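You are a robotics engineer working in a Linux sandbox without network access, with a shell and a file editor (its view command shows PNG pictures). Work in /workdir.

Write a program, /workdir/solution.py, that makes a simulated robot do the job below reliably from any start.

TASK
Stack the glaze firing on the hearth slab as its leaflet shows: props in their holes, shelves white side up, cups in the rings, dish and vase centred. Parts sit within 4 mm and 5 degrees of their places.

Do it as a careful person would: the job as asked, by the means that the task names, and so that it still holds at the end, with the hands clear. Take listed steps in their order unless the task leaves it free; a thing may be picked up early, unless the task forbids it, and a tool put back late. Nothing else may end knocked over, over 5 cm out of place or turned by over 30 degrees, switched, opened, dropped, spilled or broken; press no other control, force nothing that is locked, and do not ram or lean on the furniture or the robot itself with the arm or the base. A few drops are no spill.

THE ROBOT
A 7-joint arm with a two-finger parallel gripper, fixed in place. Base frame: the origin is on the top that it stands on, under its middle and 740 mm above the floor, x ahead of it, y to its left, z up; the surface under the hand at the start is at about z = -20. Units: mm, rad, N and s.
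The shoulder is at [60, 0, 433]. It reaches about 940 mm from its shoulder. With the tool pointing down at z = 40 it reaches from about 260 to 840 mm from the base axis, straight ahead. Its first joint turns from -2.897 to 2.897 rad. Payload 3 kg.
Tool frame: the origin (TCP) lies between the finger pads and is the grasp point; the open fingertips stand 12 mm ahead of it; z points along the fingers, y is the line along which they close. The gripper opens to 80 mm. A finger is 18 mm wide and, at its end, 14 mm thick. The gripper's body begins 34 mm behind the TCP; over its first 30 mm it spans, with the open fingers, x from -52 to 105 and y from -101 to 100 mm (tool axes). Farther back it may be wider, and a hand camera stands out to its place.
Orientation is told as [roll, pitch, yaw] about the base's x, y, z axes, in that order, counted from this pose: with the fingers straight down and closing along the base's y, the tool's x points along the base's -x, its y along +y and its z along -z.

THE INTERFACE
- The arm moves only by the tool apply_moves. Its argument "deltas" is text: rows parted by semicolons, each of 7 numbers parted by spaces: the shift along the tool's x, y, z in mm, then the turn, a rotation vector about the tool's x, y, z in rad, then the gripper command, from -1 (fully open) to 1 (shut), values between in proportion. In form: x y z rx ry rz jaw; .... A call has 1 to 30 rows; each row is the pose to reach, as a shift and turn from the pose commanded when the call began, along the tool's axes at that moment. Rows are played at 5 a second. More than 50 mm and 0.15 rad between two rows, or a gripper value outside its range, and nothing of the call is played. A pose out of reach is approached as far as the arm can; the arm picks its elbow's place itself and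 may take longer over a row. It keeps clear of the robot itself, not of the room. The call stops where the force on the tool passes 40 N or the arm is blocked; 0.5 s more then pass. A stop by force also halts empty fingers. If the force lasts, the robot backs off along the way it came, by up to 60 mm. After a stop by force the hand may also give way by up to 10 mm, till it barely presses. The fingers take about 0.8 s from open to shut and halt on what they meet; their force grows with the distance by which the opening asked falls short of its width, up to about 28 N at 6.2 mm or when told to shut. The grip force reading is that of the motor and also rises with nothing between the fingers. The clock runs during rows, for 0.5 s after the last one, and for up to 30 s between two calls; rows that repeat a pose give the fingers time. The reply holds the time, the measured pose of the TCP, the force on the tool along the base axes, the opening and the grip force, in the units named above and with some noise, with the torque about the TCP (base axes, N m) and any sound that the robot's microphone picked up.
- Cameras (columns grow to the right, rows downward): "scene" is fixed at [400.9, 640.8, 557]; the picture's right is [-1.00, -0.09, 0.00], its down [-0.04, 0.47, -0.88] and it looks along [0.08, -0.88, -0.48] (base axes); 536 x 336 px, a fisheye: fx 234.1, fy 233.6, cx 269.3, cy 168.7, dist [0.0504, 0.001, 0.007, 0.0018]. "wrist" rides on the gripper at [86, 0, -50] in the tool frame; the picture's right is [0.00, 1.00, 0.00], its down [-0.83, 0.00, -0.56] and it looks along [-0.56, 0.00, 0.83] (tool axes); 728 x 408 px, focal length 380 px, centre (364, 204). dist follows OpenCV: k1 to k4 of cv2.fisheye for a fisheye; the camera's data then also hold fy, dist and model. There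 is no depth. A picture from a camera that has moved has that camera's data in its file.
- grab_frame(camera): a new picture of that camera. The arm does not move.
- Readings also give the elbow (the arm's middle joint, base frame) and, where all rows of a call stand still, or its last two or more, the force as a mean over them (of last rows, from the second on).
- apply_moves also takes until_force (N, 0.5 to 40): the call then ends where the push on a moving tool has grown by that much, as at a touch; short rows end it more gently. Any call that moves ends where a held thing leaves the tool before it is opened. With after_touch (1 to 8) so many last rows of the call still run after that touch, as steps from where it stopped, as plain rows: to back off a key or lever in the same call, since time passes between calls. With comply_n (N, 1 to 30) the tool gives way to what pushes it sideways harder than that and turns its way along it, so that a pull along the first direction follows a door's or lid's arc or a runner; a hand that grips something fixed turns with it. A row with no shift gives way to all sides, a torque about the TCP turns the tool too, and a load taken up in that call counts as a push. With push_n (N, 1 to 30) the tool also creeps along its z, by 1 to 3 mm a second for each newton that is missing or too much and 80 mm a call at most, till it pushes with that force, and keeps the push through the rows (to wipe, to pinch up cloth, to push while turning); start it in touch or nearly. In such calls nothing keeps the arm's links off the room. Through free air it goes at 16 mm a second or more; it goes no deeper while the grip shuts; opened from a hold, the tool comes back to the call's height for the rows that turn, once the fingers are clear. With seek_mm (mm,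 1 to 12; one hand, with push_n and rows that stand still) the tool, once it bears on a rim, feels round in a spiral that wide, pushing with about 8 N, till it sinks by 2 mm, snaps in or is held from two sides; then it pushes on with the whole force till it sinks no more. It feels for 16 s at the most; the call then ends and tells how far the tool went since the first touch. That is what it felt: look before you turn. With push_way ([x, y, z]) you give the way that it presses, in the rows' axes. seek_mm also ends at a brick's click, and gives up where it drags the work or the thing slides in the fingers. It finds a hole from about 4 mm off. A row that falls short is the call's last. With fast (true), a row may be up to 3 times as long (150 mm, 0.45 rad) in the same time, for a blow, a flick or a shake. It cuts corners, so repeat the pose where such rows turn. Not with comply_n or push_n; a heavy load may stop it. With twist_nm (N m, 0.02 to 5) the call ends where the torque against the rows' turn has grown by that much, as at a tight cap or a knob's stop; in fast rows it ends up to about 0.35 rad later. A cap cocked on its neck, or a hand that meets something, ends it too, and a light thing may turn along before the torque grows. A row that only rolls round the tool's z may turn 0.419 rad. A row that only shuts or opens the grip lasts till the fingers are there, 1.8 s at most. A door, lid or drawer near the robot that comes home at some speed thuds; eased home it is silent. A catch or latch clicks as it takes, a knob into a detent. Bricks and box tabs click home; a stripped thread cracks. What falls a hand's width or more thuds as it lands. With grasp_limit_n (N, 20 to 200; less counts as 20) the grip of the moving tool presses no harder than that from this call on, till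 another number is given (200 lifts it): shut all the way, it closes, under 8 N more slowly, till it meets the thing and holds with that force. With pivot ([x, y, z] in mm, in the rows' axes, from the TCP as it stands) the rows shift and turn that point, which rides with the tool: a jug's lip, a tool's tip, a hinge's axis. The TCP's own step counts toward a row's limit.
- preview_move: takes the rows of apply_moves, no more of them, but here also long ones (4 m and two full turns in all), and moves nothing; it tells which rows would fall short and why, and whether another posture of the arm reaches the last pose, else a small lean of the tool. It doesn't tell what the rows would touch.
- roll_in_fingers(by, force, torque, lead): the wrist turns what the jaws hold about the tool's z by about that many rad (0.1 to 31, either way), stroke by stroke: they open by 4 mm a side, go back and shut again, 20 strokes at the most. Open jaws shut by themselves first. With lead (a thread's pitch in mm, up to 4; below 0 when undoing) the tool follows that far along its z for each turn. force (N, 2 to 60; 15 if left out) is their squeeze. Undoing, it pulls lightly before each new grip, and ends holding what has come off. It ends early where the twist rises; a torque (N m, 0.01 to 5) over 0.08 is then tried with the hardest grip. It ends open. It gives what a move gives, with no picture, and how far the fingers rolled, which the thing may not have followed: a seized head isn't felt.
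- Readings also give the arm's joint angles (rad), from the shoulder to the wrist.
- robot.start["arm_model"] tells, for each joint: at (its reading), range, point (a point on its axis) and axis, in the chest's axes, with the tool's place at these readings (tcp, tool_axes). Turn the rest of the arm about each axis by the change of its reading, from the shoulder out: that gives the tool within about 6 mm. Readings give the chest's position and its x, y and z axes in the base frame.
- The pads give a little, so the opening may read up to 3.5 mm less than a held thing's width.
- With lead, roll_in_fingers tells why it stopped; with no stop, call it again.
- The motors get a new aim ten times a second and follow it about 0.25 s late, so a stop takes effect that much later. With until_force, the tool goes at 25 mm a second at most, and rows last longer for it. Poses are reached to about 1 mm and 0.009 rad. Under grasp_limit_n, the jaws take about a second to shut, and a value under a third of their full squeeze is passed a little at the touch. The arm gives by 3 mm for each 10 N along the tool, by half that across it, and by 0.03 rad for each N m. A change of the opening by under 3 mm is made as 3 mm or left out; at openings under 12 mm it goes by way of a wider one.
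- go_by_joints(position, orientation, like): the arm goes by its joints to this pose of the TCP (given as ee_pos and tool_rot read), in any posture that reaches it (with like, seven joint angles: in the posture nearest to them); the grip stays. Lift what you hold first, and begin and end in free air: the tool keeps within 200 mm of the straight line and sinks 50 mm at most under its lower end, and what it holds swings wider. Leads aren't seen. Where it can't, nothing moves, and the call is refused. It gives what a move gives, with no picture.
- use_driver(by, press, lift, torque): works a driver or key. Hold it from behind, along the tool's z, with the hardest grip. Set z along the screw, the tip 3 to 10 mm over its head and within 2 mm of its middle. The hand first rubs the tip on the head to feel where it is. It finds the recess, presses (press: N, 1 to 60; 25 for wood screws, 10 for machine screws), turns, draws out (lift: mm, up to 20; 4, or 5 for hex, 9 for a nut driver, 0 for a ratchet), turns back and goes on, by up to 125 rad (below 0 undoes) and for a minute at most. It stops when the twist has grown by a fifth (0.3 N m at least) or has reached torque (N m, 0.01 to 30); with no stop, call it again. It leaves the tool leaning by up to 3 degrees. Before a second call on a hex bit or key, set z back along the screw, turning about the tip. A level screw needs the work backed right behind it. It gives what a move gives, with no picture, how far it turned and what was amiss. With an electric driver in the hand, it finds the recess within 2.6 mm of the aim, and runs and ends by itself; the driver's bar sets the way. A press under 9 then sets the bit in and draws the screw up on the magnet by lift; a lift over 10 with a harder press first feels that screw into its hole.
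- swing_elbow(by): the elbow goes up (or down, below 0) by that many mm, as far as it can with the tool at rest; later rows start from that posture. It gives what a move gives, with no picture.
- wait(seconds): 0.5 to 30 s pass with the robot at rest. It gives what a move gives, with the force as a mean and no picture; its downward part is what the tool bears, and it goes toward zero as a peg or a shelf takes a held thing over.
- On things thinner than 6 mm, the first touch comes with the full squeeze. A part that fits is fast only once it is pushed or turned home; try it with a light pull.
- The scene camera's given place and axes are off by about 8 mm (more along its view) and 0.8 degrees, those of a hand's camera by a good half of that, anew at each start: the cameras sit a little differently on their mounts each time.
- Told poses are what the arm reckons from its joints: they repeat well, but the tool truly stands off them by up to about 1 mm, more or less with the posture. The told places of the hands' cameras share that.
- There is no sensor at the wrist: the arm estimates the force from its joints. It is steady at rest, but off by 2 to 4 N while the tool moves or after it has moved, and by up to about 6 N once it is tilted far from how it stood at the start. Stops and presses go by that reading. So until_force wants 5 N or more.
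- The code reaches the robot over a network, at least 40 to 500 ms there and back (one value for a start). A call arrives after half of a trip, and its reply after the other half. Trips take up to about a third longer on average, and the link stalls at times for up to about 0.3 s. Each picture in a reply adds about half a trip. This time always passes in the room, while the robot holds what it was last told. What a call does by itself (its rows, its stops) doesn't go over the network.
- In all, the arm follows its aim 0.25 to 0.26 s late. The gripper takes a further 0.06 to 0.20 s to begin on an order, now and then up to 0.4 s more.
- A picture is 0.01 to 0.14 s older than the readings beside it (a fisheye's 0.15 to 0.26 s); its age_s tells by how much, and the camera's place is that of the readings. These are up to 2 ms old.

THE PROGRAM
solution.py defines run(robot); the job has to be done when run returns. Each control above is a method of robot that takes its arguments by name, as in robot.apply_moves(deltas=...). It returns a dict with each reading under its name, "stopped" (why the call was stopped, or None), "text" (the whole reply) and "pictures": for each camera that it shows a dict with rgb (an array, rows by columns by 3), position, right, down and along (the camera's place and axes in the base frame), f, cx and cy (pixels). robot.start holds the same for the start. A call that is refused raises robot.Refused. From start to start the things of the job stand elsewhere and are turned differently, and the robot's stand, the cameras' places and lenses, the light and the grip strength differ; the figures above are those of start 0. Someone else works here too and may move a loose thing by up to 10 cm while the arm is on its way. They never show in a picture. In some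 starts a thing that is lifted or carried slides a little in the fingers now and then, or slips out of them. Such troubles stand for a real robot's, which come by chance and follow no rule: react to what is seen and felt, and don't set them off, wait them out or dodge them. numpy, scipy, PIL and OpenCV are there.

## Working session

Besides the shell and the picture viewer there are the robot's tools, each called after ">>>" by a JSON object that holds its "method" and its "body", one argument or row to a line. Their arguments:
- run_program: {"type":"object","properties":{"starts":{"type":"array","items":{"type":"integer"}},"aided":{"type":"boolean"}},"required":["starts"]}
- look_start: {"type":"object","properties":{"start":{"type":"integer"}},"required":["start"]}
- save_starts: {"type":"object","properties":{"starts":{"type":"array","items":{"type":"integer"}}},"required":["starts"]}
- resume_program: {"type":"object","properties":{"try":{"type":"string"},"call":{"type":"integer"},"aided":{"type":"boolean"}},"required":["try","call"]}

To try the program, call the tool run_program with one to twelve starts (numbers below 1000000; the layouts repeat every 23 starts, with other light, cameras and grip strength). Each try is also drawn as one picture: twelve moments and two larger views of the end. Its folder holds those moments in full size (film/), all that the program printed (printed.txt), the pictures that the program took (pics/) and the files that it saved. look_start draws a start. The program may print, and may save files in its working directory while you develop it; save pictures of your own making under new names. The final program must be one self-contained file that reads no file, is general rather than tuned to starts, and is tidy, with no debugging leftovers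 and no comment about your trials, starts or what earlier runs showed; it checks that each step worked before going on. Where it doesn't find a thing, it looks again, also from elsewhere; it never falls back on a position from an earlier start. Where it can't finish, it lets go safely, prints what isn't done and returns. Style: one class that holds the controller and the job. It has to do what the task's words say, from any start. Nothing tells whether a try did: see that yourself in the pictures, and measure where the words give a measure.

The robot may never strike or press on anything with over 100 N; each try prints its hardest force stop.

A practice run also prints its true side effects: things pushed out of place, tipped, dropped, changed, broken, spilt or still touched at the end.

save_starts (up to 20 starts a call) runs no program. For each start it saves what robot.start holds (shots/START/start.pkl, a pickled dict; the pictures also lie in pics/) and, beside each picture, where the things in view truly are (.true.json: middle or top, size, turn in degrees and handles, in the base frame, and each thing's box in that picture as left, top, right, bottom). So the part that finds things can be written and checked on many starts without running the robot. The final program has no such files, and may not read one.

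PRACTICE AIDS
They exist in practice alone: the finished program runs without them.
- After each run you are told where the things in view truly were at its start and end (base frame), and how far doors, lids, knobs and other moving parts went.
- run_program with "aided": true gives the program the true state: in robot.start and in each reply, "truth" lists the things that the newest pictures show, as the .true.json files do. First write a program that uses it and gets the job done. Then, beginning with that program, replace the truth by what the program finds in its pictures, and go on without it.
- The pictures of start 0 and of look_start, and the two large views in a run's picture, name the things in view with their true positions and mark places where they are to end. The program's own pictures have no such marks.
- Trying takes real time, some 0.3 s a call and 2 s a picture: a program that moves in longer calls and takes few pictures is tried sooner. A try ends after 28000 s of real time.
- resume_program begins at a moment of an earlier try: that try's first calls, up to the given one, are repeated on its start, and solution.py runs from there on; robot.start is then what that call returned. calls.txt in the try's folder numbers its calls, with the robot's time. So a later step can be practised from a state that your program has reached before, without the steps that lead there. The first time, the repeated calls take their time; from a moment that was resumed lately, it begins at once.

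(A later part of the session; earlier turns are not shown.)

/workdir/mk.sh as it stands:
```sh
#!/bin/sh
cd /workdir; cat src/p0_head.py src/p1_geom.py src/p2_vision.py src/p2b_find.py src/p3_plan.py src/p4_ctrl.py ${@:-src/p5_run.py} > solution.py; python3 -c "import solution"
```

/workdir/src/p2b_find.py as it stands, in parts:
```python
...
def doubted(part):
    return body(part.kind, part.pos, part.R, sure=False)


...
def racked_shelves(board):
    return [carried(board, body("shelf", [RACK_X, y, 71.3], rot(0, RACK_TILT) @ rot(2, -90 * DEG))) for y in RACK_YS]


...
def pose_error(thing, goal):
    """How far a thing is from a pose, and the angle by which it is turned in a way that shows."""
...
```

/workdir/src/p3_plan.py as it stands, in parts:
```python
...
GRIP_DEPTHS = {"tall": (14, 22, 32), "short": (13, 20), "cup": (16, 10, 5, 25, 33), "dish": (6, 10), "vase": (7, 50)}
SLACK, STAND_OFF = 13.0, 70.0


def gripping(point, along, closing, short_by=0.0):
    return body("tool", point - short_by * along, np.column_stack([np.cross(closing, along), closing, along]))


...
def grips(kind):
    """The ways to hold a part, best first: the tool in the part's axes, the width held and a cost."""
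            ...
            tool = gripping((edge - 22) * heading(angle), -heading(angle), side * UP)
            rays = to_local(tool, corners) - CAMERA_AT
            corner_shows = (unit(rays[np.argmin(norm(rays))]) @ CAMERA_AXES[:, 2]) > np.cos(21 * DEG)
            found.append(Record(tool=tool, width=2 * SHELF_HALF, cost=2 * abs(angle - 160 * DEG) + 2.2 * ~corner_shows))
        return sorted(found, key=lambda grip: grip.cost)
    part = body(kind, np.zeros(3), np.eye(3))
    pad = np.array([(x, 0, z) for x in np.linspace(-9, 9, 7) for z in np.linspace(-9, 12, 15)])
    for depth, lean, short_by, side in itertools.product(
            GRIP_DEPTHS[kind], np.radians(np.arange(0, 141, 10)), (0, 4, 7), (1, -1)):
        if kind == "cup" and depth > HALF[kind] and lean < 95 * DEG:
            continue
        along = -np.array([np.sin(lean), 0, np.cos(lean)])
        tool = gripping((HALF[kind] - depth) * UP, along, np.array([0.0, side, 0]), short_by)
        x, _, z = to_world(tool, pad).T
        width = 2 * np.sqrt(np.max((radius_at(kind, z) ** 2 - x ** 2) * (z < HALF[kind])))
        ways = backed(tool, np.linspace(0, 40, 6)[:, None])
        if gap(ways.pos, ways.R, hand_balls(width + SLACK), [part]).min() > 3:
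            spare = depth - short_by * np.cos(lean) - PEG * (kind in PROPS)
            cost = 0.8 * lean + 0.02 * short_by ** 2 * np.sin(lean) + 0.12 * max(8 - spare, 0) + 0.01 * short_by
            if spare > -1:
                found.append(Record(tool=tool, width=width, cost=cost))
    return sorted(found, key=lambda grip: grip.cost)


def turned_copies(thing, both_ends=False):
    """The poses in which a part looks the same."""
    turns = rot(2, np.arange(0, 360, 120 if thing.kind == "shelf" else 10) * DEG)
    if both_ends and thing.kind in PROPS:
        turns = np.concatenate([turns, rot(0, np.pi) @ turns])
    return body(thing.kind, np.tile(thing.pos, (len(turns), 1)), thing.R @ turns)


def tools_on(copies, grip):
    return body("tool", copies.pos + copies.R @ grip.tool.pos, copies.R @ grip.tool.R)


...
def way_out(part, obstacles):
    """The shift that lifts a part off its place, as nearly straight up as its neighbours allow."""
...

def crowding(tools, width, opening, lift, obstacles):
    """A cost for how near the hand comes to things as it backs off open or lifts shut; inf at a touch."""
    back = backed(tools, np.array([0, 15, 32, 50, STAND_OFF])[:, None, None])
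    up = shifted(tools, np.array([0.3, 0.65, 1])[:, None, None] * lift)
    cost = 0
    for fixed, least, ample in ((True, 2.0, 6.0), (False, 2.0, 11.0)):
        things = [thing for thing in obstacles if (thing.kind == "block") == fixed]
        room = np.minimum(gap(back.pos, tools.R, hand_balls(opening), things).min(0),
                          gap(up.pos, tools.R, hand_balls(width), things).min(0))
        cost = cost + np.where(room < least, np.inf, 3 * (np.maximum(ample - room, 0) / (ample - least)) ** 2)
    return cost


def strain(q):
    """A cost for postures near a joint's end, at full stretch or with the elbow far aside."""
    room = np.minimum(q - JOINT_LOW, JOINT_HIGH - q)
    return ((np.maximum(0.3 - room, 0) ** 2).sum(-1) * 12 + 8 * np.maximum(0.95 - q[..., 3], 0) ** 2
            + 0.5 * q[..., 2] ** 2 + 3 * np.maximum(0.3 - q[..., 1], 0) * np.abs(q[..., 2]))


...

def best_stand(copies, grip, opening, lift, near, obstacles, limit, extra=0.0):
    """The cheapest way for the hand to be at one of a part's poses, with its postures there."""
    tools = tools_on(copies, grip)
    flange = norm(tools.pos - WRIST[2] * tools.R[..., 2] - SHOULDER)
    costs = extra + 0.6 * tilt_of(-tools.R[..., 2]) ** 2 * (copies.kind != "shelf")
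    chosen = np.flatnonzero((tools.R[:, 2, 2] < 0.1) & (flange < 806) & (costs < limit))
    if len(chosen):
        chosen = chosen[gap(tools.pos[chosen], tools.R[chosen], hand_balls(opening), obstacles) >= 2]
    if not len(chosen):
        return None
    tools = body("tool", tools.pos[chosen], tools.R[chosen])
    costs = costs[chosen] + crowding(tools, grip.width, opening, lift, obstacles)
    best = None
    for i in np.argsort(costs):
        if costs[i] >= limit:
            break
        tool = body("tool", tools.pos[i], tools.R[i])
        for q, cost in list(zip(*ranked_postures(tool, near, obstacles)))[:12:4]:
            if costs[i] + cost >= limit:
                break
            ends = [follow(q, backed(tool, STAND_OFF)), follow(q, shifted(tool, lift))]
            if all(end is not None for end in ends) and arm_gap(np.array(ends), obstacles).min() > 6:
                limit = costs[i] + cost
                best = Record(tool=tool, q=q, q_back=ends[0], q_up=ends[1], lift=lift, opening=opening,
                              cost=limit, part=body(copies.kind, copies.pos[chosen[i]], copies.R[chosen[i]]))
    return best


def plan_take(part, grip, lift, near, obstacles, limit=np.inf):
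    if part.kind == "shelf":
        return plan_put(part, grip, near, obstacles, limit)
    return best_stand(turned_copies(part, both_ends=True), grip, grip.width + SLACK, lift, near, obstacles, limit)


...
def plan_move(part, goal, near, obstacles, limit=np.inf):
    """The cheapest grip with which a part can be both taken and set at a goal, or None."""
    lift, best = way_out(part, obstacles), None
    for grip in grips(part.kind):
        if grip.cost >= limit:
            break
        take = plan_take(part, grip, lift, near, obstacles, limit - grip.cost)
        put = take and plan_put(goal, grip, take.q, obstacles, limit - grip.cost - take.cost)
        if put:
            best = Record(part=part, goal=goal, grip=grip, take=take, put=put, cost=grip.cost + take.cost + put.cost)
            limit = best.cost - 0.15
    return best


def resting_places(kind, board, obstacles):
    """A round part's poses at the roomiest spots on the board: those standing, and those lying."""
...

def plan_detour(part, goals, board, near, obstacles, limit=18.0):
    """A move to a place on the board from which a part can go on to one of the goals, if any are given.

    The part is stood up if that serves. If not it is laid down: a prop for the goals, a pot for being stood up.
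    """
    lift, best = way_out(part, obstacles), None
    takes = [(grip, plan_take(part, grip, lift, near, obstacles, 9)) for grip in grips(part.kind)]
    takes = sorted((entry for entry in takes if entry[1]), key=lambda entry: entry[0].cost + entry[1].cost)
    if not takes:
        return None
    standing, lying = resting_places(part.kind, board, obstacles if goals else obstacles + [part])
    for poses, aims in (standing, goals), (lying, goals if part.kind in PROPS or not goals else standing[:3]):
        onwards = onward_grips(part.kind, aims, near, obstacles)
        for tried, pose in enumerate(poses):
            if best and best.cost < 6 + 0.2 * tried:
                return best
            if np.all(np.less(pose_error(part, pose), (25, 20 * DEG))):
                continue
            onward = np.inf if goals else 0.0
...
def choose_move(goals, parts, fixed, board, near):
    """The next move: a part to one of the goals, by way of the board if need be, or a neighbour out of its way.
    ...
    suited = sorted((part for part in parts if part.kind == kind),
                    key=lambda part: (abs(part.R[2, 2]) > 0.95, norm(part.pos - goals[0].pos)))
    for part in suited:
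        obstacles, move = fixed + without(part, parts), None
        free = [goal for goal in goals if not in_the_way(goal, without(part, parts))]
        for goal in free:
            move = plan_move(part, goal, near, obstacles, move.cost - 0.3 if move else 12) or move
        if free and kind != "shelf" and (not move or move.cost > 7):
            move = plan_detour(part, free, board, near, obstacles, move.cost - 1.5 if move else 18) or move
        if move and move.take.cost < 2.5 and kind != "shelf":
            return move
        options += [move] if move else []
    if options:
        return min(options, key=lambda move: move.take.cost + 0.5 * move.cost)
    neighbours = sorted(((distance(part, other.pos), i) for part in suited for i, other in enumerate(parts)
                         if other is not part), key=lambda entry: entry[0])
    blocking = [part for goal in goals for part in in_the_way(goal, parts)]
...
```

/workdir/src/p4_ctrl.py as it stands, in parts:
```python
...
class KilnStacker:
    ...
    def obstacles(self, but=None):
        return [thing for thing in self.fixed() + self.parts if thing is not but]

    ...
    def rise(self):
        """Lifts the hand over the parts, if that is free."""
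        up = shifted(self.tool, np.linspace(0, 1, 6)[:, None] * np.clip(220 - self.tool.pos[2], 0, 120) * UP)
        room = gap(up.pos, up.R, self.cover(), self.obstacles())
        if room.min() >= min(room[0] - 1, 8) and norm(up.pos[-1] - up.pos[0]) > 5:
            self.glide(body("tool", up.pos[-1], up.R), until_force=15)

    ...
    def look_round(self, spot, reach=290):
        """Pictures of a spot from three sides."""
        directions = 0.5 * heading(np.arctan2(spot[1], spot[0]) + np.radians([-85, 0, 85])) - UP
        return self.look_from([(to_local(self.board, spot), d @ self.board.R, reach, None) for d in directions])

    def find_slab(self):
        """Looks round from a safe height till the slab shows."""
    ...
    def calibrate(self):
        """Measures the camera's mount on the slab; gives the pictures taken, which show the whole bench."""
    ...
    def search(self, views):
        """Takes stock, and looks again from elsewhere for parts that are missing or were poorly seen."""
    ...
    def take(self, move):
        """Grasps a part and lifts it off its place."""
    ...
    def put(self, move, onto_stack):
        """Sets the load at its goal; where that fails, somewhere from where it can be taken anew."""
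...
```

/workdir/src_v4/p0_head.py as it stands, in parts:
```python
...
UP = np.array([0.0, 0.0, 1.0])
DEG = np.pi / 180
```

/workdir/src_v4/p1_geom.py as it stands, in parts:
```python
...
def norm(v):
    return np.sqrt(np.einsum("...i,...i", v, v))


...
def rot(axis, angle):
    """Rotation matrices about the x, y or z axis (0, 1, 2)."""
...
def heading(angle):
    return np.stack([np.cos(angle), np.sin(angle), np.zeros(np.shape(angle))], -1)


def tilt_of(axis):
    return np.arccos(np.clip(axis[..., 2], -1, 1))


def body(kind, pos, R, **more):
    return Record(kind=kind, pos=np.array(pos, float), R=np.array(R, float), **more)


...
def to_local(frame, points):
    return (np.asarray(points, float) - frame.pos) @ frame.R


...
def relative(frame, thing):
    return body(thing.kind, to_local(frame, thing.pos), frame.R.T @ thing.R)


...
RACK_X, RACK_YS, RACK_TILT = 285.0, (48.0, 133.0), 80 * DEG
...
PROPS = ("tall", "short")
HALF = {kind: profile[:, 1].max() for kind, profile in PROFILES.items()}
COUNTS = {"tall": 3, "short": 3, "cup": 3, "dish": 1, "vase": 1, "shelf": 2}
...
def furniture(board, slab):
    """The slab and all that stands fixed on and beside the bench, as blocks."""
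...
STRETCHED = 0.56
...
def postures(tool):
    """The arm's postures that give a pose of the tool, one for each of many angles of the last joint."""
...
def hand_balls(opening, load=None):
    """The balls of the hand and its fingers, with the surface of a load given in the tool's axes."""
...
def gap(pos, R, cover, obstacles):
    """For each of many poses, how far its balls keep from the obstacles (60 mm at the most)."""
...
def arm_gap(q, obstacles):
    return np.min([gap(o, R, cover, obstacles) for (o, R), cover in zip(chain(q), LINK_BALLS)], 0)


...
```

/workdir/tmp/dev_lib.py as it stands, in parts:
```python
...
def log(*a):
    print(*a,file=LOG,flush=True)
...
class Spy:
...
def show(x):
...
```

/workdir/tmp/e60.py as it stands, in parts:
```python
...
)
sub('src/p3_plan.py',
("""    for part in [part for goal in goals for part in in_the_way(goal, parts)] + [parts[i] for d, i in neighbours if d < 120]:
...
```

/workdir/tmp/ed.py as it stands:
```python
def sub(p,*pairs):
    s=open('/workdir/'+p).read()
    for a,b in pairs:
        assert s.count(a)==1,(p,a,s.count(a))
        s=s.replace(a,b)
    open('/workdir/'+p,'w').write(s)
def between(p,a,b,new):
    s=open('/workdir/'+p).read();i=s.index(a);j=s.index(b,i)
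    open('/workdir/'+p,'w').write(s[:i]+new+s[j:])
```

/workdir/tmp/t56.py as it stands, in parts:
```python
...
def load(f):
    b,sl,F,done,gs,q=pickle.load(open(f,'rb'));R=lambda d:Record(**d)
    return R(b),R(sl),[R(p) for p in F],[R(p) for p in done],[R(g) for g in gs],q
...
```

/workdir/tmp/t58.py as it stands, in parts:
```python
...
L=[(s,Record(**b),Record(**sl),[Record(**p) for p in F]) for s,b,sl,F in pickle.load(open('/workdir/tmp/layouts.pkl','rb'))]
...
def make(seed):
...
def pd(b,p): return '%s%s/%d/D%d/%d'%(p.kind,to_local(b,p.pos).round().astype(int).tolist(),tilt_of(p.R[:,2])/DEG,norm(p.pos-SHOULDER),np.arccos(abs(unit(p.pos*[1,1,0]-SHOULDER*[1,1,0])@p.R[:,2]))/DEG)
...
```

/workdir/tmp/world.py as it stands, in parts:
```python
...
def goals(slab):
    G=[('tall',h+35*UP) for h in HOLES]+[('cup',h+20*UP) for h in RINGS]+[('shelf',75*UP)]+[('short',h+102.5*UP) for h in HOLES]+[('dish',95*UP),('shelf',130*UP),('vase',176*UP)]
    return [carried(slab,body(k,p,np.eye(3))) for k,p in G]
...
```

```bash
cd /workdir; sleep 575; cat tmp/syn0.txt tmp/syn1.txt
```

```text
0 [150. 610.] t4 s2 14s
2 [150. 610.] t3 t4 s4 d2 20s NO PLAN tall[448, -184, -6]/89/D934/65
4 [200. 560.] t4 s4 11s
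6 [250. 610.] t4 t4 d6 10s
8 [ 50. 610.] (c6) c6 s4 s4 87s NO PLAN short[438, -145, -6]/89/D940/58
10 [150. 610.] t3 (c5) c6 s4 104s
12 [200. 560.] (t7) t4 t5 (c7) (c5) s4 378s
14 [150. 610.] t4 c1 (c7) c7 197s
16 [200. 560.] t4 t3 s3 s2 d2 32s NO PLAN short[194, 25, 5]/90/D653/4
18 [200. 610.] t4 (t6) t3 t4 c1 c1 (c11) (c5) 251s
20 [ 50. 610.] t4 t3 (t7) s4 108s
22 [150. 610.] (t7) t4 t4 t6 s3 s4 247s
24 [150. 610.] t4 s1 s2 s10 395s
26 [150. 610.] t4 t4 s4 d2 16s
28 [200. 560.] t4 s4 s3 19s
30 [250. 610.] t4 s4 s4 s4 15s
32 [ 50. 610.] t5 t4 (c8) c6 s4 103s
34 [150. 610.] t4 s4 s4 19s NO PLAN short[165, 26, 6]/90/D692/3
36 [ 50. 610.] t6 (c5) c6 s4 128s
38 [ 50. 610.] t5 s5 s1 16s NO PLAN short[318, -205, -7]/88/D941/24
1 [ 50. 610.] s3 4s
3 [200. 560.] t4 (c4) c6 (c5) (c3) s4 s4 219s
5 [200. 560.] t4 10s
7 [150. 610.] (c7) c6 s4 s4 101s NO PLAN short[50, -183, -6]/89/D871/57
9 [150. 610.] t1 t0 (t8) t3 (c4) c6 s4 s3 693s
11 [150. 610.] t4 t0 c1 (c8) (c5) c6 s3 s4 226s NO PLAN tall[350, -219, -6]/88/D932/17
13 [200. 560.] t4 t4 t4 s4 s6 s3 140s
15 [150. 610.] t2 t3 s4 s4 s5 16s
17 [150. 610.] (t7) t4 t4 (c5) c6 s4 s4 d2 411s NO PLAN short[194, 25, 5]/90/D696/9
19 [150. 610.] c1 c2 c3 s4 s1 48s NO PLAN short[165, 26, 6]/90/D692/3
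21 [-50. 610.] t4 (t9) t4 s1 s1 205s NO PLAN short[272, -186, -6]/90/D944/30
23 [200. 560.] t3 t3 s4 s4 24s
25 [100. 660.] t4 s1 s0 20s NO PLAN short[440, -105, -6]/88/D927/61
27 [200. 560.] t3 t4 s4 15s
29 [150. 610.] t3 t5 (c10) c7 s4 s4 148s
```

```bash
cd /workdir; pkill -f t58; cat > tmp/t59.py <<'EOF'
from t56 import load
from t58 import *
for f in sys.argv[1:]:
    b,sl,F,done,gs,q=load(f'/workdir/tmp/np/{f}.pkl');fx=furniture(b,sl)+done
    for p in F:
        if p.kind!=gs[0].kind: continue
        obs=fx+[o for o in F if o is not p];lift=way_out(p,obs)
        print(f,pd(b,p),'axis',relative(b,p).R[:,2],'lift',lift@b.R,'near:',[pd(b,o) for o in F if o is not p and norm(o.pos-p.pos)<130])
        for name,o in(('all',obs),('fixed',fx+[o for o in F if o.kind=='shelf']),('furn',furniture(b,sl)),('table',furniture(b,sl)[:1])):
            T=[(g,plan_take(p,g,lift,q,o,30)) for g in grips(p.kind)];T=sorted([(round(g.cost+t.cost,1),round(t.cost,1),round(tilt_of(-g.tool.R[:,2])/DEG),round(tilt_of(-t.tool.R[:,2])/DEG)) for g,t in T if t])
            print('    ',name,len(T),[tuple(map(float,t)) for t in T[:5]])
            if T: break
EOF
export OMP_NUM_THREADS=1; python3 tmp/t59.py $(ls tmp/np | sed s/.pkl//); python3 - <<'EOF'
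import sys;sys.path.insert(0,'/workdir/tmp')
from world import *
for k in COUNTS: print(k,len(grips(k)))
for g in grips('short')[::2]: print(round(tilt_of(-g.tool.R[:,2])/DEG),g.tool.pos.round(),round(g.cost,2),end=' | ')
EOF
```

```text
11_tall tall[350, -219, -6]/88/D932/17 axis [-0.   -1.    0.02] lift [ 0.  0. 55.] near: ['short[305, -206, -7]/89/D911/13']
     all 0 []
     fixed 22 [(2.6, 0.6, 70.0, 21.0), (2.6, 0.6, 70.0, 21.0), (2.9, 0.9, 70.0, 21.0), (2.9, 1.0, 70.0, 21.0), (3.2, 1.2, 70.0, 21.0)]
16_short short[194, 25, 5]/90/D653/4 axis [-0.   -1.   -0.01] lift [-19.73  -5.29  51.07] near: ['shelf[285, 48, 71]/80/D606/18']
     all 0 []
     fixed 0 []
     furn 16 [(3.0, 1.0, 60.0, 30.0), (3.1, 1.2, 50.0, 40.0), (4.1, 2.9, 60.0, 30.0), (4.2, 2.1, 70.0, 20.0), (4.3, 2.2, 70.0, 20.0)]
17_short short[194, 25, 5]/90/D696/9 axis [-0.   -1.   -0.01] lift [-19.73  -5.29  51.07] near: ['shelf[285, 48, 71]/80/D657/21']
     all 0 []
     fixed 0 []
     furn 16 [(3.0, 1.0, 60.0, 30.0), (3.0, 1.1, 50.0, 40.0), (4.1, 2.8, 60.0, 30.0), (4.2, 2.1, 70.0, 20.0), (4.4, 2.8, 50.0, 40.0)]
19_short short[165, 26, 6]/90/D692/3 axis [ 0.04 -1.   -0.  ] lift [ 0.  0. 55.] near: []
     all 0 []
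     fixed 0 []
     furn 64 [(1.9, 0.3, 90.0, 0.0), (1.9, 0.3, 90.0, 0.0), (1.9, 0.3, 90.0, 0.0), (1.9, 0.3, 90.0, 0.0), (2.1, 0.6, 80.0, 10.0)]
21_short short[272, -186, -6]/90/D944/30 axis [-0.08 -1.   -0.01] lift [-14.44 -14.44  51.07] near: []
     all 0 []
     fixed 0 []
     furn 1 [(4.6, 3.1, 50.0, 39.0)]
25_short short[440, -105, -6]/88/D927/61 axis [ 1.   -0.02  0.02] lift [ 0.  0. 55.] near: []
     all 0 []
     fixed 0 []
     furn 0 []
     table 0 []
2_tall tall[448, -184, -6]/89/D934/65 axis [ 1.   -0.    0.01] lift [ 0.  0. 55.] near: []
     all 0 []
     fixed 0 []
     furn 0 []
     table 0 []
34_short short[165, 26, 6]/90/D692/3 axis [ 0.04 -1.   -0.  ] lift [ 0.  0. 55.] near: []
     all 0 []
     fixed 0 []
     furn 64 [(2.0, 0.4, 90.0, 0.0), (2.0, 0.4, 90.0, 0.0), (2.1, 0.4, 90.0, 0.0), (2.1, 0.4, 90.0, 0.0), (2.2, 0.7, 80.0, 10.0)]
38_short short[318, -205, -7]/88/D941/24 axis [-0.04 -1.    0.02] lift [ 0.  0. 55.] near: []
     all 0 []
     fixed 0 []
     furn 4 [(3.6, 1.5, 60.0, 31.0), (3.8, 2.0, 60.0, 31.0), (5.3, 4.0, 60.0, 31.0), (5.7, 4.6, 60.0, 31.0)]
7_short short[50, -183, -6]/89/D871/57 axis [0.88 0.47 0.  ] lift [ 0.  0. 55.] near: []
     all 0 []
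     fixed 0 []
     furn 0 []
     table 72 [(2.0, 0.3, 90.0, 0.0), (2.0, 0.4, 90.0, 0.0), (2.1, 0.5, 90.0, 0.0), (2.2, 0.8, 80.0, 10.0), (2.3, 0.7, 90.0, 0.0)]
8_short short[438, -145, -6]/89/D940/58 axis [ 1.   -0.01  0.02] lift [ 0.  0. 55.] near: []
     all 0 []
     fixed 0 []
     furn 0 []
     table 0 []
tall 252
short 178
cup 314
dish 178
vase 124
shelf 16
0 [ 0.  0. 14.] 0.0 | 0 [0. 0. 6.] 0.0 | 0 [ 0.  0. 10.] 0.04 | 0 [ 0.  0. 14.] 0.07 | 10 [ 0.  0. 14.] 0.14 | 10 [0. 0. 6.] 0.14 | 10 [ 1.  0. 10.] 0.24 | 20 [ 0.  0. 14.] 0.28 | 20 [0. 0. 6.] 0.28 | 10 [ 1.  0. 13.] 0.38 | 0 [ 0.  0. 18.] 0.4 | 30 [ 0.  0. 14.] 0.42 | 30 [0. 0. 6.] 0.42 | 20 [ 1.  0. 10.] 0.43 | 40 [ 0.  0. 14.] 0.56 | 40 [0. 0. 6.] 0.56 | 10 [ 1.  0. 17.] 0.59 | 30 [ 2.  0. 10.] 0.62 | 20 [ 2.  0. 13.] 0.68 | 50 [ 0.  0. 14.] 0.7 | 50 [0. 0. 6.] 0.7 | 20 [ 1.  0. 17.] 0.76 | 0 [ 0.  0. 20.] 0.79 | 40 [ 3.  0. 10.] 0.8 | 60 [ 0.  0. 14.] 0.84 | 60 [0. 0. 6.] 0.84 | 30 [ 2.  0. 17.] 0.91 | 70 [ 0.  0. 14.] 0.98 | 70 [0. 0. 6.] 0.98 | 30 [ 3.  0. 13.] 0.98 | 50 [3. 0. 9.] 0.98 | 40 [ 3.  0. 17.] 1.05 | 10 [ 1.  0. 20.] 1.09 | 80 [ 0.  0. 14.] 1.12 | 80 [0. 0. 6.] 1.12 | 60 [3. 0. 8.] 1.15 | 50 [ 3.  0. 16.] 1.17 | 90 [ 0.  0. 14.] 1.26 | 90 [0. 0. 6.] 1.26 | 40 [ 4.  0. 12.] 1.26 | 60 [ 3.  0. 16.] 1.27 | 70 [4. 0. 8.] 1.32 | 20 [ 2.  0. 20.] 1.35 | 70 [ 4.  0. 15.] 1.36 | 100 [ 0.  0. 14.] 1.4 | 100 [0. 0. 6.] 1.4 | 80 [ 4.  0. 14.] 1.47 | 80 [4. 0. 7.] 1.47 | 50 [ 5.  0. 11.] 1.52 | 110 [ 0.  0. 14.] 1.54 | 110 [0. 0. 6.] 1.54 | 30 [ 3.  0. 20.] 1.59 | 90 [ 4.  0. 14.] 1.62 | 90 [4. 0. 6.] 1.62 | 120 [ 0.  0. 14.] 1.68 | 120 [0. 0. 6.] 1.68 | 100 [ 4.  0. 13.] 1.75 | 100 [4. 0. 6.] 1.75 | 60 [ 6.  0. 10.] 1.76 | 40 [ 4.  0. 19.] 1.78 | 130 [ 0.  0. 14.] 1.82 | 130 [0. 0. 6.] 1.82 | 110 [ 4.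  0. 12.] 1.88 | 110 [4. 0. 5.] 1.88 | 50 [ 5.  0. 18.] 1.94 | 140 [0. 0. 6.] 1.95 | 70 [7. 0. 9.] 1.97 | 120 [ 3.  0. 12.] 1.99 | 120 [3. 0. 5.] 1.99 | 60 [ 6.  0. 17.] 2.06 | 130 [ 3.  0. 11.] 2.1 | 130 [3. 0. 4.] 2.1 | 70 [ 7.  0. 16.] 2.14 | 80 [7. 0. 8.] 2.15 | 80 [ 7.  0. 15.] 2.18 | 140 [ 3.  0. 10.] 2.2 | 140 [3. 0. 3.] 2.2 | 90 [ 7.  0. 14.] 2.31 | 90 [7. 0. 6.] 2.31 | 100 [ 7.  0. 12.] 2.43 | 100 [7. 0. 5.] 2.43 | 110 [ 7.  0. 11.] 2.53 | 110 [7. 0. 4.] 2.53 | 120 [ 6.  0. 10.] 2.59 | 120 [6. 0. 3.] 2.59 | 130 [5. 0. 9.] 2.64 | 130 [5. 0. 2.] 2.64 | 140 [4. 0. 8.] 2.65 | 140 [4. 0. 1.] 2.65 | 
```

```bash
cd /workdir; cat > tmp/e61.py <<'EOF'
import sys; sys.path.insert(0,'/workdir/tmp')
from ed import *
sub('src/p3_plan.py',
("""                found.append(Record(tool=tool, width=width, cost=cost))
    return sorted(found, key=lambda grip: grip.cost)
""","""                found.append(Record(tool=tool, width=width, cost=cost))
    for short_by, width, cost in END_GRIPS.get(kind, ()):
        found.append(Record(tool=gripping(np.zeros(3), heading(0), UP, short_by), width=width, cost=cost))
    return sorted(found, key=lambda grip: grip.cost)
"""),
("""SLACK, STAND_OFF = 13.0, 70.0
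""","""# A lying prop can also be held end to end, by its pegs or its shoulders: how far off its axis, the width and a cost.
END_GRIPS = {"tall": [(19, 70.0, 6.0)], "short": [(2, 53.0, 3.0), (7, 53.0, 3.5), (19, 45.0, 6.0)]}
SLACK, LEAST_SLACK, STAND_OFF = 13.0, 6.0, 70.0
"""),
("""def plan_take(part, grip, lift, near, obstacles, limit=np.inf):""","""def plan_take(part, grip, lift, near, obstacles, limit=np.inf, slack=SLACK):"""),
("grip, grip.width + SLACK, lift, near, obstacles, limit)\n","grip, grip.width + slack, lift, near, obstacles, limit)\n"),
("""    takes = [(grip, plan_take(part, grip, lift, near, obstacles, 9)) for grip in grips(part.kind)]
    takes = sorted((entry for entry in takes if entry[1]), key=lambda entry: entry[0].cost + entry[1].cost)
    if not takes:
        return None
""","""    for slack in SLACK, LEAST_SLACK:
        takes = [(grip, plan_take(part, grip, lift, near, obstacles, 9, slack)) for grip in grips(part.kind)]
        takes = sorted((entry for entry in takes if entry[1]), key=lambda entry: entry[0].cost + entry[1].cost)
        if takes:
            break
    else:
        return None
"""))
EOF
python3 tmp/e61.py; cat > tmp/t60.py <<'EOF'
from t56 import load
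from t58 import *
def desc(b,pl): return '%s l%.0f w%.0f o%.0f c%.1f(t%.1f p%.1f) tt%.0f >%s%s'%(pl.part.kind,tilt_of(-pl.grip.tool.R[:,2])/DEG,pl.grip.width,pl.take.opening,pl.cost,pl.take.cost,pl.put.cost,tilt_of(-pl.take.tool.R[:,2])/DEG,to_local(b,pl.goal.pos).round()[:2],'L' if abs(pl.goal.R[2,2])<.5 else '')
for f in sys.argv[1:]:
    b,sl,F,done,gs,q=load(f'/workdir/tmp/np/{f}.pkl');out=[];t=time.time();h=[pd(b,p) for p in F if p.kind==gs[0].kind]
    for n in range(7):
        m=choose_move(gs,F,furniture(b,sl)+done,b,q)
        if not m: out.append('NO PLAN');break
        out.append(desc(b,m));F=[p for p in F if p is not m.part];q=m.put.q
        if any(m.goal is g for g in gs): done.append(m.goal);gs=[g for g in gs if g is not m.goal]
        else: F.append(m.goal)
        if not gs: break
    print(f,*h,'|',' | '.join(out),'%.0fs'%(time.time()-t),flush=True)
EOF
export OMP_NUM_THREADS=1; (timeout 570 python3 tmp/t60.py 11_tall 16_short 19_short 21_short 25_short > tmp/a0.txt 2>&1 &  timeout 570 python3 tmp/t60.py 2_tall 38_short 7_short 8_short 17_short > tmp/a1.txt 2>&1; wait); cat tmp/a0.txt tmp/a1.txt
```

```text
11_tall tall[350, -219, -6]/88/D932/17 | NO PLAN 4s
16_short short[194, 25, 5]/90/D653/4 | short l90 w45 o58 c12.5(t3.1 p0.2) tt20 >[-195.  100.]L | short l80 w27 o40 c3.9(t0.7 p1.7) tt10 >[ 55. -32.] 86s
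19_short short[165, 26, 6]/90/D692/3 | NO PLAN 2s
21_short short[272, -186, -6]/90/D944/30 | NO PLAN 1s
25_short short[440, -105, -6]/88/D927/61 | short l90 w45 o58 c11.6(t1.9 p0.4) tt20 >[-195.  100.]L | short l60 w27 o40 c3.4(t0.4 p1.2) tt30 >[ 55. -32.] 70s
2_tall tall[448, -184, -6]/89/D934/65 | NO PLAN 3s
38_short short[318, -205, -7]/88/D941/24 | NO PLAN 2s
7_short short[50, -183, -6]/89/D871/57 | short l90 w45 o58 c10.7(t0.9 p0.4) tt10 >[-195.  100.]L | short l70 w27 o40 c3.7(t0.3 p1.4) tt20 >[ 55. -32.] 107s
8_short short[438, -145, -6]/89/D940/58 | NO PLAN 2s
17_short short[194, 25, 5]/90/D696/9 | short l90 w45 o58 c12.5(t2.9 p0.2) tt20 >[-195.  100.]L | short l40 w27 o40 c3.6(t1.4 p0.9) tt50 >[ 55. -32.] 98s
```

```bash
cd /workdir; cat > tmp/t61.py <<'EOF'
from t56 import load
from t58 import *
def nm(o): return getattr(o,'name',o.kind)
def why(b,p,g,obs,q0,slack=SLACK):
    C=turned_copies(p,True);T=tools_on(C,g);lift=way_out(p,obs);out=[]
    for pos,R in zip(T.pos,T.R):
        if R[2,2]>0.1: continue
        t=body('tool',pos,R);Q=postures(t);Q=Q[Q[:,3]>STRETCHED]
        if not len(Q): continue
        hg=[(float(gap(pos,R,hand_balls(g.width+slack),[o])),nm(o)) for o in obs];hg=min(hg)
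        ag=np.array([arm_gap(Q,[o]) for o in obs]);i=ag.min(0).argmax()
        cr=crowding(body('t',pos[None],R[None]),g.width,g.width+slack,lift,obs)[0]
        out.append((min(hg[0]-2,ag[:,i].min()-6),'tilt%.0f hand %.1f %s arm %.1f %s crowd %.1f strain %.1f'%(tilt_of(-R[:,2])/DEG,*hg,ag[:,i].min(),nm(obs[ag[:,i].argmin()]),cr,strain(Q[i]))))
    return out
for f in sys.argv[1:]:
    b,sl,F,done,gs,q=load(f'/workdir/tmp/np/{f}.pkl');p=next(p for p in F if p.kind==gs[0].kind)
    obs=furniture(b,sl)+done+[o for o in F if o is not p];print(f,pd(b,p));A=[]
    for g in grips(p.kind):
        if g.width<40 and (g.tool.R[1,1]<0 or not 25*DEG<tilt_of(-g.tool.R[:,2])): continue
        A+=[(m,'l%.0f w%.0f %s '%(tilt_of(-g.tool.R[:,2])/DEG,g.width,g.tool.pos.round())+s) for m,s in why(b,p,g,obs,q)]
    A.sort(reverse=True)
    for m,s in [a for a in A if 'w27' in a[1]][:4]+[a for a in A if 'w27' not in a[1]][:4]: print('    ',s)
EOF
export OMP_NUM_THREADS=1; python3 tmp/t61.py 8_short 2_tall 19_short 21_short 38_short 11_tall
```

```text
8_short short[438, -145, -6]/89/D940/58
     l80 w27 [ 7.  0. 15.] tilt23 hand -3.2 table arm 5.5 shelf crowd inf strain 1.3
     l70 w27 [7. 0. 9.] tilt29 hand -4.0 table arm -0.5 shelf crowd inf strain 1.1
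     l70 w27 [ 7.  0. 16.] tilt29 hand -4.1 table arm -1.9 shelf crowd inf strain 0.7
     l80 w27 [ 4.  0. 14.] tilt23 hand -5.9 table arm 6.0 shelf crowd inf strain 2.0
     l90 w45 [-19.   0.   0.] tilt31 hand 3.6 board arm -0.3 shelf crowd 1.1 strain 0.8
     l90 w45 [-19.   0.   0.] tilt31 hand 3.6 board arm -0.3 shelf crowd 1.1 strain 0.8
     l90 w45 [-19.   0.   0.] tilt41 hand -6.7 table arm -24.2 shelf crowd inf strain 0.7
     l90 w45 [-19.   0.   0.] tilt41 hand 1.7 board arm -24.3 shelf crowd inf strain 0.7
2_tall tall[448, -184, -6]/89/D934/65
     l90 w27 [ 7.  0. 17.] tilt20 hand -2.0 table arm 43.2 leaflet crowd inf strain 2.1
     l90 w27 [ 7.  0. 25.] tilt20 hand -2.1 table arm 50.5 shelf crowd inf strain 1.1
     l80 w27 [7. 0. 8.] tilt23 hand -2.9 table arm 45.3 shelf crowd inf strain 1.1
     l80 w27 [ 7.  0. 18.] tilt23 hand -3.0 table arm 42.5 shelf crowd inf strain 0.6
     l90 w70 [-19.   0.   0.] tilt20 hand -5.4 boxes arm 53.3 leaflet crowd inf strain 1.7
     l90 w70 [-19.   0.   0.] tilt20 hand -5.4 boxes arm 53.3 leaflet crowd inf strain 1.7
     l90 w70 [-19.   0.   0.] tilt30 hand -5.4 boxes arm 30.4 shelf crowd inf strain 0.2
     l90 w70 [-19.   0.   0.] tilt30 hand -5.4 boxes arm 30.3 shelf crowd inf strain 0.2
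19_short short[165, 26, 6]/90/D692/3
     l130 w27 [5. 0. 2.] tilt41 hand -0.4 shelf arm 57.0 shelf crowd inf strain 0.8
     l130 w27 [5. 0. 9.] tilt41 hand -0.7 shelf arm 52.7 shelf crowd inf strain 0.6
     l60 w27 [ 6.  0. 17.] tilt32 hand -0.9 holder arm 49.6 shelf crowd inf strain 0.7
     l60 w27 [ 6.  0. 10.] tilt32 hand -1.1 shelf arm 47.3 shelf crowd inf strain 1.2
     l90 w45 [-19.   0.   0.] tilt20 hand 0.9 shelf arm 59.0 shelf crowd inf strain 0.5
     l90 w53 [-7.  0.  0.] tilt20 hand -1.2 shelf arm 51.6 shelf crowd inf strain 0.1
     l90 w45 [-19.   0.   0.] tilt10 hand -2.0 shelf arm 60.0 table crowd inf strain 0.3
     l90 w53 [-2.  0.  0.] tilt20 hand -2.1 shelf arm 47.2 shelf crowd inf strain 0.1
21_short short[272, -186, -6]/90/D944/30
     l70 w27 [7. 0. 9.] tilt27 hand -2.8 table arm 10.8 shelf crowd inf strain 2.1
     l70 w27 [ 7.  0. 16.] tilt27 hand -3.1 board arm 12.6 shelf crowd inf strain 1.3
     l70 w27 [ 4.  0. 15.] tilt27 hand -5.4 table arm 9.8 shelf crowd inf strain 1.6
     l70 w27 [ 0.  0. 14.] tilt27 hand -9.0 table arm 5.1 shelf crowd inf strain 2.1
38_short short[318, -205, -7]/88/D941/24
     l70 w27 [7. 0. 9.] tilt23 hand 0.6 table arm 14.1 shelf crowd inf strain 2.0
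     l70 w27 [ 7.  0. 16.] tilt23 hand 0.4 table arm 19.9 shelf crowd inf strain 1.2
     l70 w27 [ 4.  0. 15.] tilt23 hand -2.3 table arm 15.3 shelf crowd inf strain 1.4
     l70 w27 [7. 0. 9.] tilt29 hand -4.5 table arm 35.5 shelf crowd inf strain 1.1
11_tall tall[350, -219, -6]/88/D932/17
     l70 w27 [ 7.  0. 27.] tilt23 hand -2.3 short arm 35.3 shelf crowd inf strain 0.6
     l70 w27 [ 7.  0. 19.] tilt23 hand -2.4 short arm 34.9 shelf crowd inf strain 0.9
     l70 w27 [ 4.  0. 26.] tilt23 hand -2.9 short arm 34.5 shelf crowd inf strain 0.7
     l70 w27 [ 4.  0. 18.] tilt23 hand -3.0 short arm 31.6 shelf crowd inf strain 1.1
```

```bash
cd /workdir; grep -h "choose_move move shelf" runs/020_start*/log.txt | cut -c1-120 | head -8; cat > tmp/t62.py <<'EOF'
from t58 import *
for s,b,sl,F in [L[i] for i in (0,1,2,5,6,11,16)]:
    G=goals(sl);S=racked_shelves(b);o=[]
    for i in (0,1):
        m=plan_move(S[i],G[6],q0,furniture(b,sl)+G[:6]+[S[1-i]]+[p for p in F if p.kind in('short','dish','vase')],14)
        m2=plan_move(S[1-i],G[11],q0,furniture(b,sl)+G[:11]+[p for p in F if p.kind in('vase',)],14)
        o.append('y%.0f: %s then %s'%(RACK_YS[i],m and '%.1f(g%.1f t%.1f p%.1f)'%(m.cost,m.grip.cost,m.take.cost,m.put.cost),m2 and '%.1f(g%.1f t%.1f p%.1f)'%(m2.cost,m2.grip.cost,m2.take.cost,m2.put.cost)))
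    print(s,to_local(b,[0,0,0]).round()[:2],*o,flush=True)
EOF
export OMP_NUM_THREADS=1; python3 tmp/t62.py
```

```text
    . choose_move move shelf[312.5 361.5  71.3][0.7  0.69 0.17] -> shelf[608.2 254.   92. ][0. 0. 1.] cost 6.5 lean 90 1
    . choose_move move shelf[372.7 421.6  71.3][0.7  0.7  0.17] -> shelf[608.2 254.  147. ][0. 0. 1.] cost 2.0 lean 90 0
    . choose_move move shelf[242.1 361.4  70.8][0.7  0.7  0.17] -> shelf[538.  254.2  92. ][0. 0. 1.] cost 5.3 lean 90 1
    . choose_move move shelf[302.3 421.6  71.2][0.7  0.7  0.17] -> shelf[538.  254.2 147. ][0. 0. 1.] cost 2.1 lean 90 0
    . choose_move move shelf[312.1 432.3  71.6][0.7  0.7  0.17] -> shelf[607.8 325.5  92. ][0. 0. 1.] cost 6.7 lean 90 2
    . choose_move move shelf[372.1 492.5  71.5][0.7  0.7  0.17] -> shelf[607.8 325.5 147. ][0. 0. 1.] cost 2.2 lean 90 1
    . choose_move move shelf[242.1 432.2  71.7][0.7  0.7  0.17] -> shelf[537.8 324.6  92. ][0. 0. 1.] cost 5.7 lean 90 1
    . choose_move move shelf[302.2 492.2  71.6][0.7  0.7  0.17] -> shelf[537.8 324.6 147. ][0. 0. 1.] cost 2.1 lean 90 0
0 [200. 560.] y48: 9.3(g1.1 t2.6 p5.7) then 2.0(g0.7 t0.4 p1.0) y133: 5.0(g0.2 t0.3 p4.5) then 2.0(g0.7 t0.3 p1.0)
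1 [150. 610.] y48: None then 2.0(g0.7 t0.4 p0.9) y133: 5.2(g0.7 t0.4 p4.2) then 1.9(g0.7 t0.3 p0.9)
2 [250. 610.] y48: None then 2.2(g0.9 t0.8 p0.5) y133: 6.3(g2.3 t0.3 p3.8) then 2.3(g0.9 t0.9 p0.5)
5 [ 50. 610.] y48: None then 2.1(g0.2 t0.3 p1.7) y133: 4.8(g0.2 t0.3 p4.4) then 2.1(g0.2 t0.3 p1.7)
6 [-50. 610.] y48: None then 1.7(g0.2 t0.3 p1.2) y133: 4.6(g0.2 t0.3 p4.2) then 1.7(g0.2 t0.3 p1.2)
11 [100. 660.] y48: None then 2.0(g0.7 t0.4 p0.9) y133: 5.2(g0.7 t0.4 p4.1) then 1.9(g0.7 t0.4 p0.9)
16 [200. 660.] y48: None then 2.2(g0.9 t0.9 p0.5) y133: 6.4(g2.3 t0.3 p3.9) then 2.5(g0.9 t1.1 p0.5)
```

```bash
cd /workdir; cat > tmp/e62.py <<'EOF'
import sys; sys.path.insert(0,'/workdir/tmp')
from ed import *
sub('src/p3_plan.py',
("SLACK, LEAST_SLACK, STAND_OFF = 13.0, 6.0, 70.0\n","SLACK, STAND_OFF = 13.0, 70.0\n"),
("""(0, 4, 7), (1, -1)):
        if kind == "cup" and depth > HALF[kind] and lean < 95 * DEG:
            continue
""","""(0, 4, 7, 9), (1, -1)):
        if kind == "cup" and depth > HALF[kind] and lean < 95 * DEG:
            continue
        if short_by > 7 and (kind not in PROPS or abs(lean - 80 * DEG) > 25 * DEG):
            continue
"""),
("""found.append(Record(tool=tool, width=width, cost=cost))
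    for short_by""","""found.append(Record(tool=tool, width=width, cost=cost + 3 * (short_by > 7)))
    for short_by"""),
("""def turned_copies(thing, both_ends=False):
    \"\"\"The poses in which a part looks the same.\"\"\"
    turns = rot(2, np.arange(0, 360, 120 if thing.kind == "shelf" else 10) * DEG)
""","""def turned_copies(thing, both_ends=False, degrees=10):
    \"\"\"The poses in which a part looks the same.\"\"\"
    turns = rot(2, np.arange(0, 360, 120 if thing.kind == "shelf" else degrees) * DEG)
"""),
("def crowding(tools, width, opening, lift, obstacles):","def crowding(tools, width, opening, lift, obstacles, least):"),
("for fixed, least, ample in ((True, 2.0, 6.0), (False, 2.0, 11.0)):","for fixed, ample in ((True, 6.0), (False, 11.0)):"),
("/ (ample - least)) ** 2)","/ (ample - 2)) ** 2)"),
("near, obstacles, limit, extra=0.0):","near, obstacles, limit, extra=0.0, least=2.0):"),
("hand_balls(opening), obstacles) >= 2]","hand_balls(opening), obstacles) >= least]"),
("crowding(tools, grip.width, opening, lift, obstacles)\n","crowding(tools, grip.width, opening, lift, obstacles, least)\n"),
("limit=np.inf, slack=SLACK):","limit=np.inf):"),
("""grip, grip.width + slack, lift, near, obstacles, limit)
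""","""grip, grip.width + SLACK, lift, near, obstacles, limit)


def ways_to_take(part, near, obstacles):
    \"\"\"The grips that get at a round part and the hand's stands for them, best first; tight ones if no other does.\"\"\"
    lift = way_out(part, obstacles)
    takes = [(grip, plan_take(part, grip, lift, near, obstacles, 9)) for grip in grips(part.kind)]
    if not any(take for _, take in takes):
        copies = turned_copies(part, both_ends=True, degrees=3)
        takes = [(grip, best_stand(copies, grip, grip.width + 6, lift, near, obstacles, 13, least=0.7))
                 for grip in grips(part.kind)]
    return sorted((entry for entry in takes if entry[1]), key=lambda entry: entry[0].cost + entry[1].cost)
"""),
("near, obstacles, limit=18.0):","near, obstacles, limit=26.0):"),
("move.cost - 1.5 if move else 18)","move.cost - 1.5 if move else 26)"),
)
between('src/p3_plan.py',"    lift, best = way_out(part, obstacles), None\n    for slack","    standing, lying = resting_places",
"""    takes, best = ways_to_take(part, near, obstacles), None
    if not takes:
        return None
""")
EOF
python3 tmp/e62.py; export OMP_NUM_THREADS=1; (timeout 570 python3 tmp/t60.py 11_tall 19_short 21_short > tmp/a0.txt 2>&1 &  timeout 570 python3 tmp/t60.py 2_tall 38_short 8_short > tmp/a1.txt 2>&1; wait); cat tmp/a0.txt tmp/a1.txt
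```

```text
11_tall tall[350, -219, -6]/88/D932/17 | tall l70 w27 o33 c10.7(t5.7 p2.6) tt22 >[-255. -110.] | tall l0 w27 o40 c0.5(t0.3 p0.3) tt0 >[ 55. -32.] 110s
19_short short[165, 26, 6]/90/D692/3 | short l80 w27 o33 c15.6(t6.2 p0.2) tt18 >[-195.   10.]L | short l60 w27 o40 c3.8(t0.9 p1.2) tt30 >[ 55. -32.] 85s
21_short short[272, -186, -6]/90/D944/30 | short l70 w27 o33 c18.2(t8.6 p0.4) tt26 >[-255.  -50.]L | short l60 w27 o40 c3.5(t0.5 p1.2) tt30 >[ 55. -32.] 87s
2_tall tall[448, -184, -6]/89/D934/65 | tall l70 w27 o33 c12.0(t4.0 p1.6) tt24 >[-345.  -20.] | tall l0 w27 o40 c0.6(t0.4 p0.2) tt0 >[ 55. -32.] 120s
38_short short[318, -205, -7]/88/D941/24 | short l70 w27 o40 c11.4(t4.2 p1.3) tt23 >[ 55. -32.] 56s
8_short short[438, -145, -6]/89/D940/58 | short l90 w45 o51 c13.9(t3.9 p0.4) tt28 >[-195.  100.]L | short l40 w27 o40 c3.6(t1.5 p0.9) tt50 >[ 55. -32.] 100s
```

```bash
cd /workdir; cat > tmp/dev_end.py <<'EOF'

_ways=ways_to_take
MODE=[None]
def ways_to_take(part,near,obstacles):
    m=MODE[0]
    if not m: return _ways(part,near,obstacles)
    lift=way_out(part,obstacles);C=turned_copies(part,True,5)
    G=[g for g in grips(part.kind) if {'shoulder':g.width in(45,70),'peg':g.width==53,'nine':g.width<40 and g.cost>4.3}[m[0]]]
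    T=[(g,best_stand(C,g,g.width+m[1],lift,near,obstacles,13,extra=0.0,least=0.7)) for g in G]
    return sorted([t for t in T if t[1]],key=lambda t:t[0].cost+t[1].cost)
class End(Dev):
    def stack(s):
        s.find_slab();s.search(s.calibrate());n=int(s.slab.pos[0])
        spots=[p.pos for p in s.parts if p.kind in PROPS and abs(p.R[2,2])<.2]
        for spot in spots:
            part=min(s.parts,key=lambda p:norm(p.pos-spot));move=None
            modes=[('shoulder',13),('peg',13),('nine',6),('shoulder',6)]
            for k in range(4):
                n+=1;MODE[0]=modes[n%4]
                move=plan_detour(part,[],s.board,s.q,s.obstacles(part),30)
                if move: break
            log('MODE',MODE[0],show(move) if move else None)
            if not move: continue
            try:
                s.take(move);w=s.width;s.put(move,False)
                s.parts.append(doubted(move.goal));s.search(s.look_round(move.goal.pos))
                now=min(s.parts,key=lambda p:norm(p.pos-move.goal.pos))
                print(part.kind,MODE[0],'tilt %.0f w %.1f'%(tilt_of(-move.take.tool.R[:,2])/DEG,w),'lying' if abs(move.goal.R[2,2])<.5 else 'standing','off',np.round(pose_error(now,move.goal),2))
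            except Setback as e:
                print(part.kind,MODE[0],'SETBACK',e);s.rise();s.search(s.look_round(e.spot,320))
def run(robot):
    k=End(Spy(robot))
    try: k.run()
    except Exception:
        log(traceback.format_exc());print(traceback.format_exc()[-600:])
    print('t',k.robot.last['t'],'calls',k.robot.calls,'cpu %.0f'%time.process_time())
EOF
./mk.sh tmp/dev_lib.py tmp/dev_end.py; rm -f log.txt
cat > tmp/t63.py <<'EOF'
# quick synthetic test: only whether each part can be got at when its turn comes
from t58 import *
import t58
def quick_detour(part,goals_,board,near,obstacles,limit=26.0):
    T=ways_to_take(part,near,obstacles)
    if not T or T[0][0].cost+T[0][1].cost+2>limit: return None
    st=resting_places(part.kind,board,obstacles+[part])[0][0]
    g,t=T[0]
    return Record(part=part,goal=st,grip=g,take=t,put=t,cost=g.cost+t.cost+2)
g=choose_move.__globals__;g['plan_detour']=quick_detour
def solve(seed):
    b,sl,F=make(seed);done=[];t=time.time();costs=[];G=goals(sl);q=q0;notes=[];n=0
    while G:
        gs=list(itertools.takewhile(lambda g:g.kind==G[0].kind,G));k=gs[0].kind;mine=[p for p in F if p.kind==k];n+=1
        best=choose_move(gs,F,furniture(b,sl)+done,b,q) if n<26 else None
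        if not best:
            notes.append('NO PLAN '+' '.join(pd(b,p) for p in mine))
            pickle.dump((vars(b),vars(sl),[vars(p) for p in F],[vars(p) for p in done],[vars(g) for g in gs],q),open('/workdir/tmp/np/%d_%s.pkl'%(seed,k),'wb'))
            done+=gs;G=G[len(gs):];F=[f for f in F if not any(f is p for p in mine[::-1][:len(gs)])];continue
        F=[f for f in F if f is not best.part];q=best.put.q
        tag=best.goal.kind[0]+'%.0f'%best.cost+('T' if best.take.opening<best.grip.width+7 else '')+('E' if best.part.kind in PROPS and best.grip.width>40 else '')
        if any(best.goal is g for g in gs):
            done.append(best.goal);G=[g for g in G if g is not best.goal]
            if best.cost>7: costs.append(tag)
        else:
            F.append(best.goal);costs.append('('+tag+')')
    print(seed,to_local(b,[0,0,0]).round()[:2],*costs,'%.0fs'%(time.time()-t),*notes,flush=True)
for seed in range(*map(int,sys.argv[1].split(':'))): solve(seed)
EOF
export OMP_NUM_THREADS=1; nohup nice -n 19 python3 tmp/t63.py 100:300 > tmp/syn2.txt 2>&1 &
```

```text
(no output)
```

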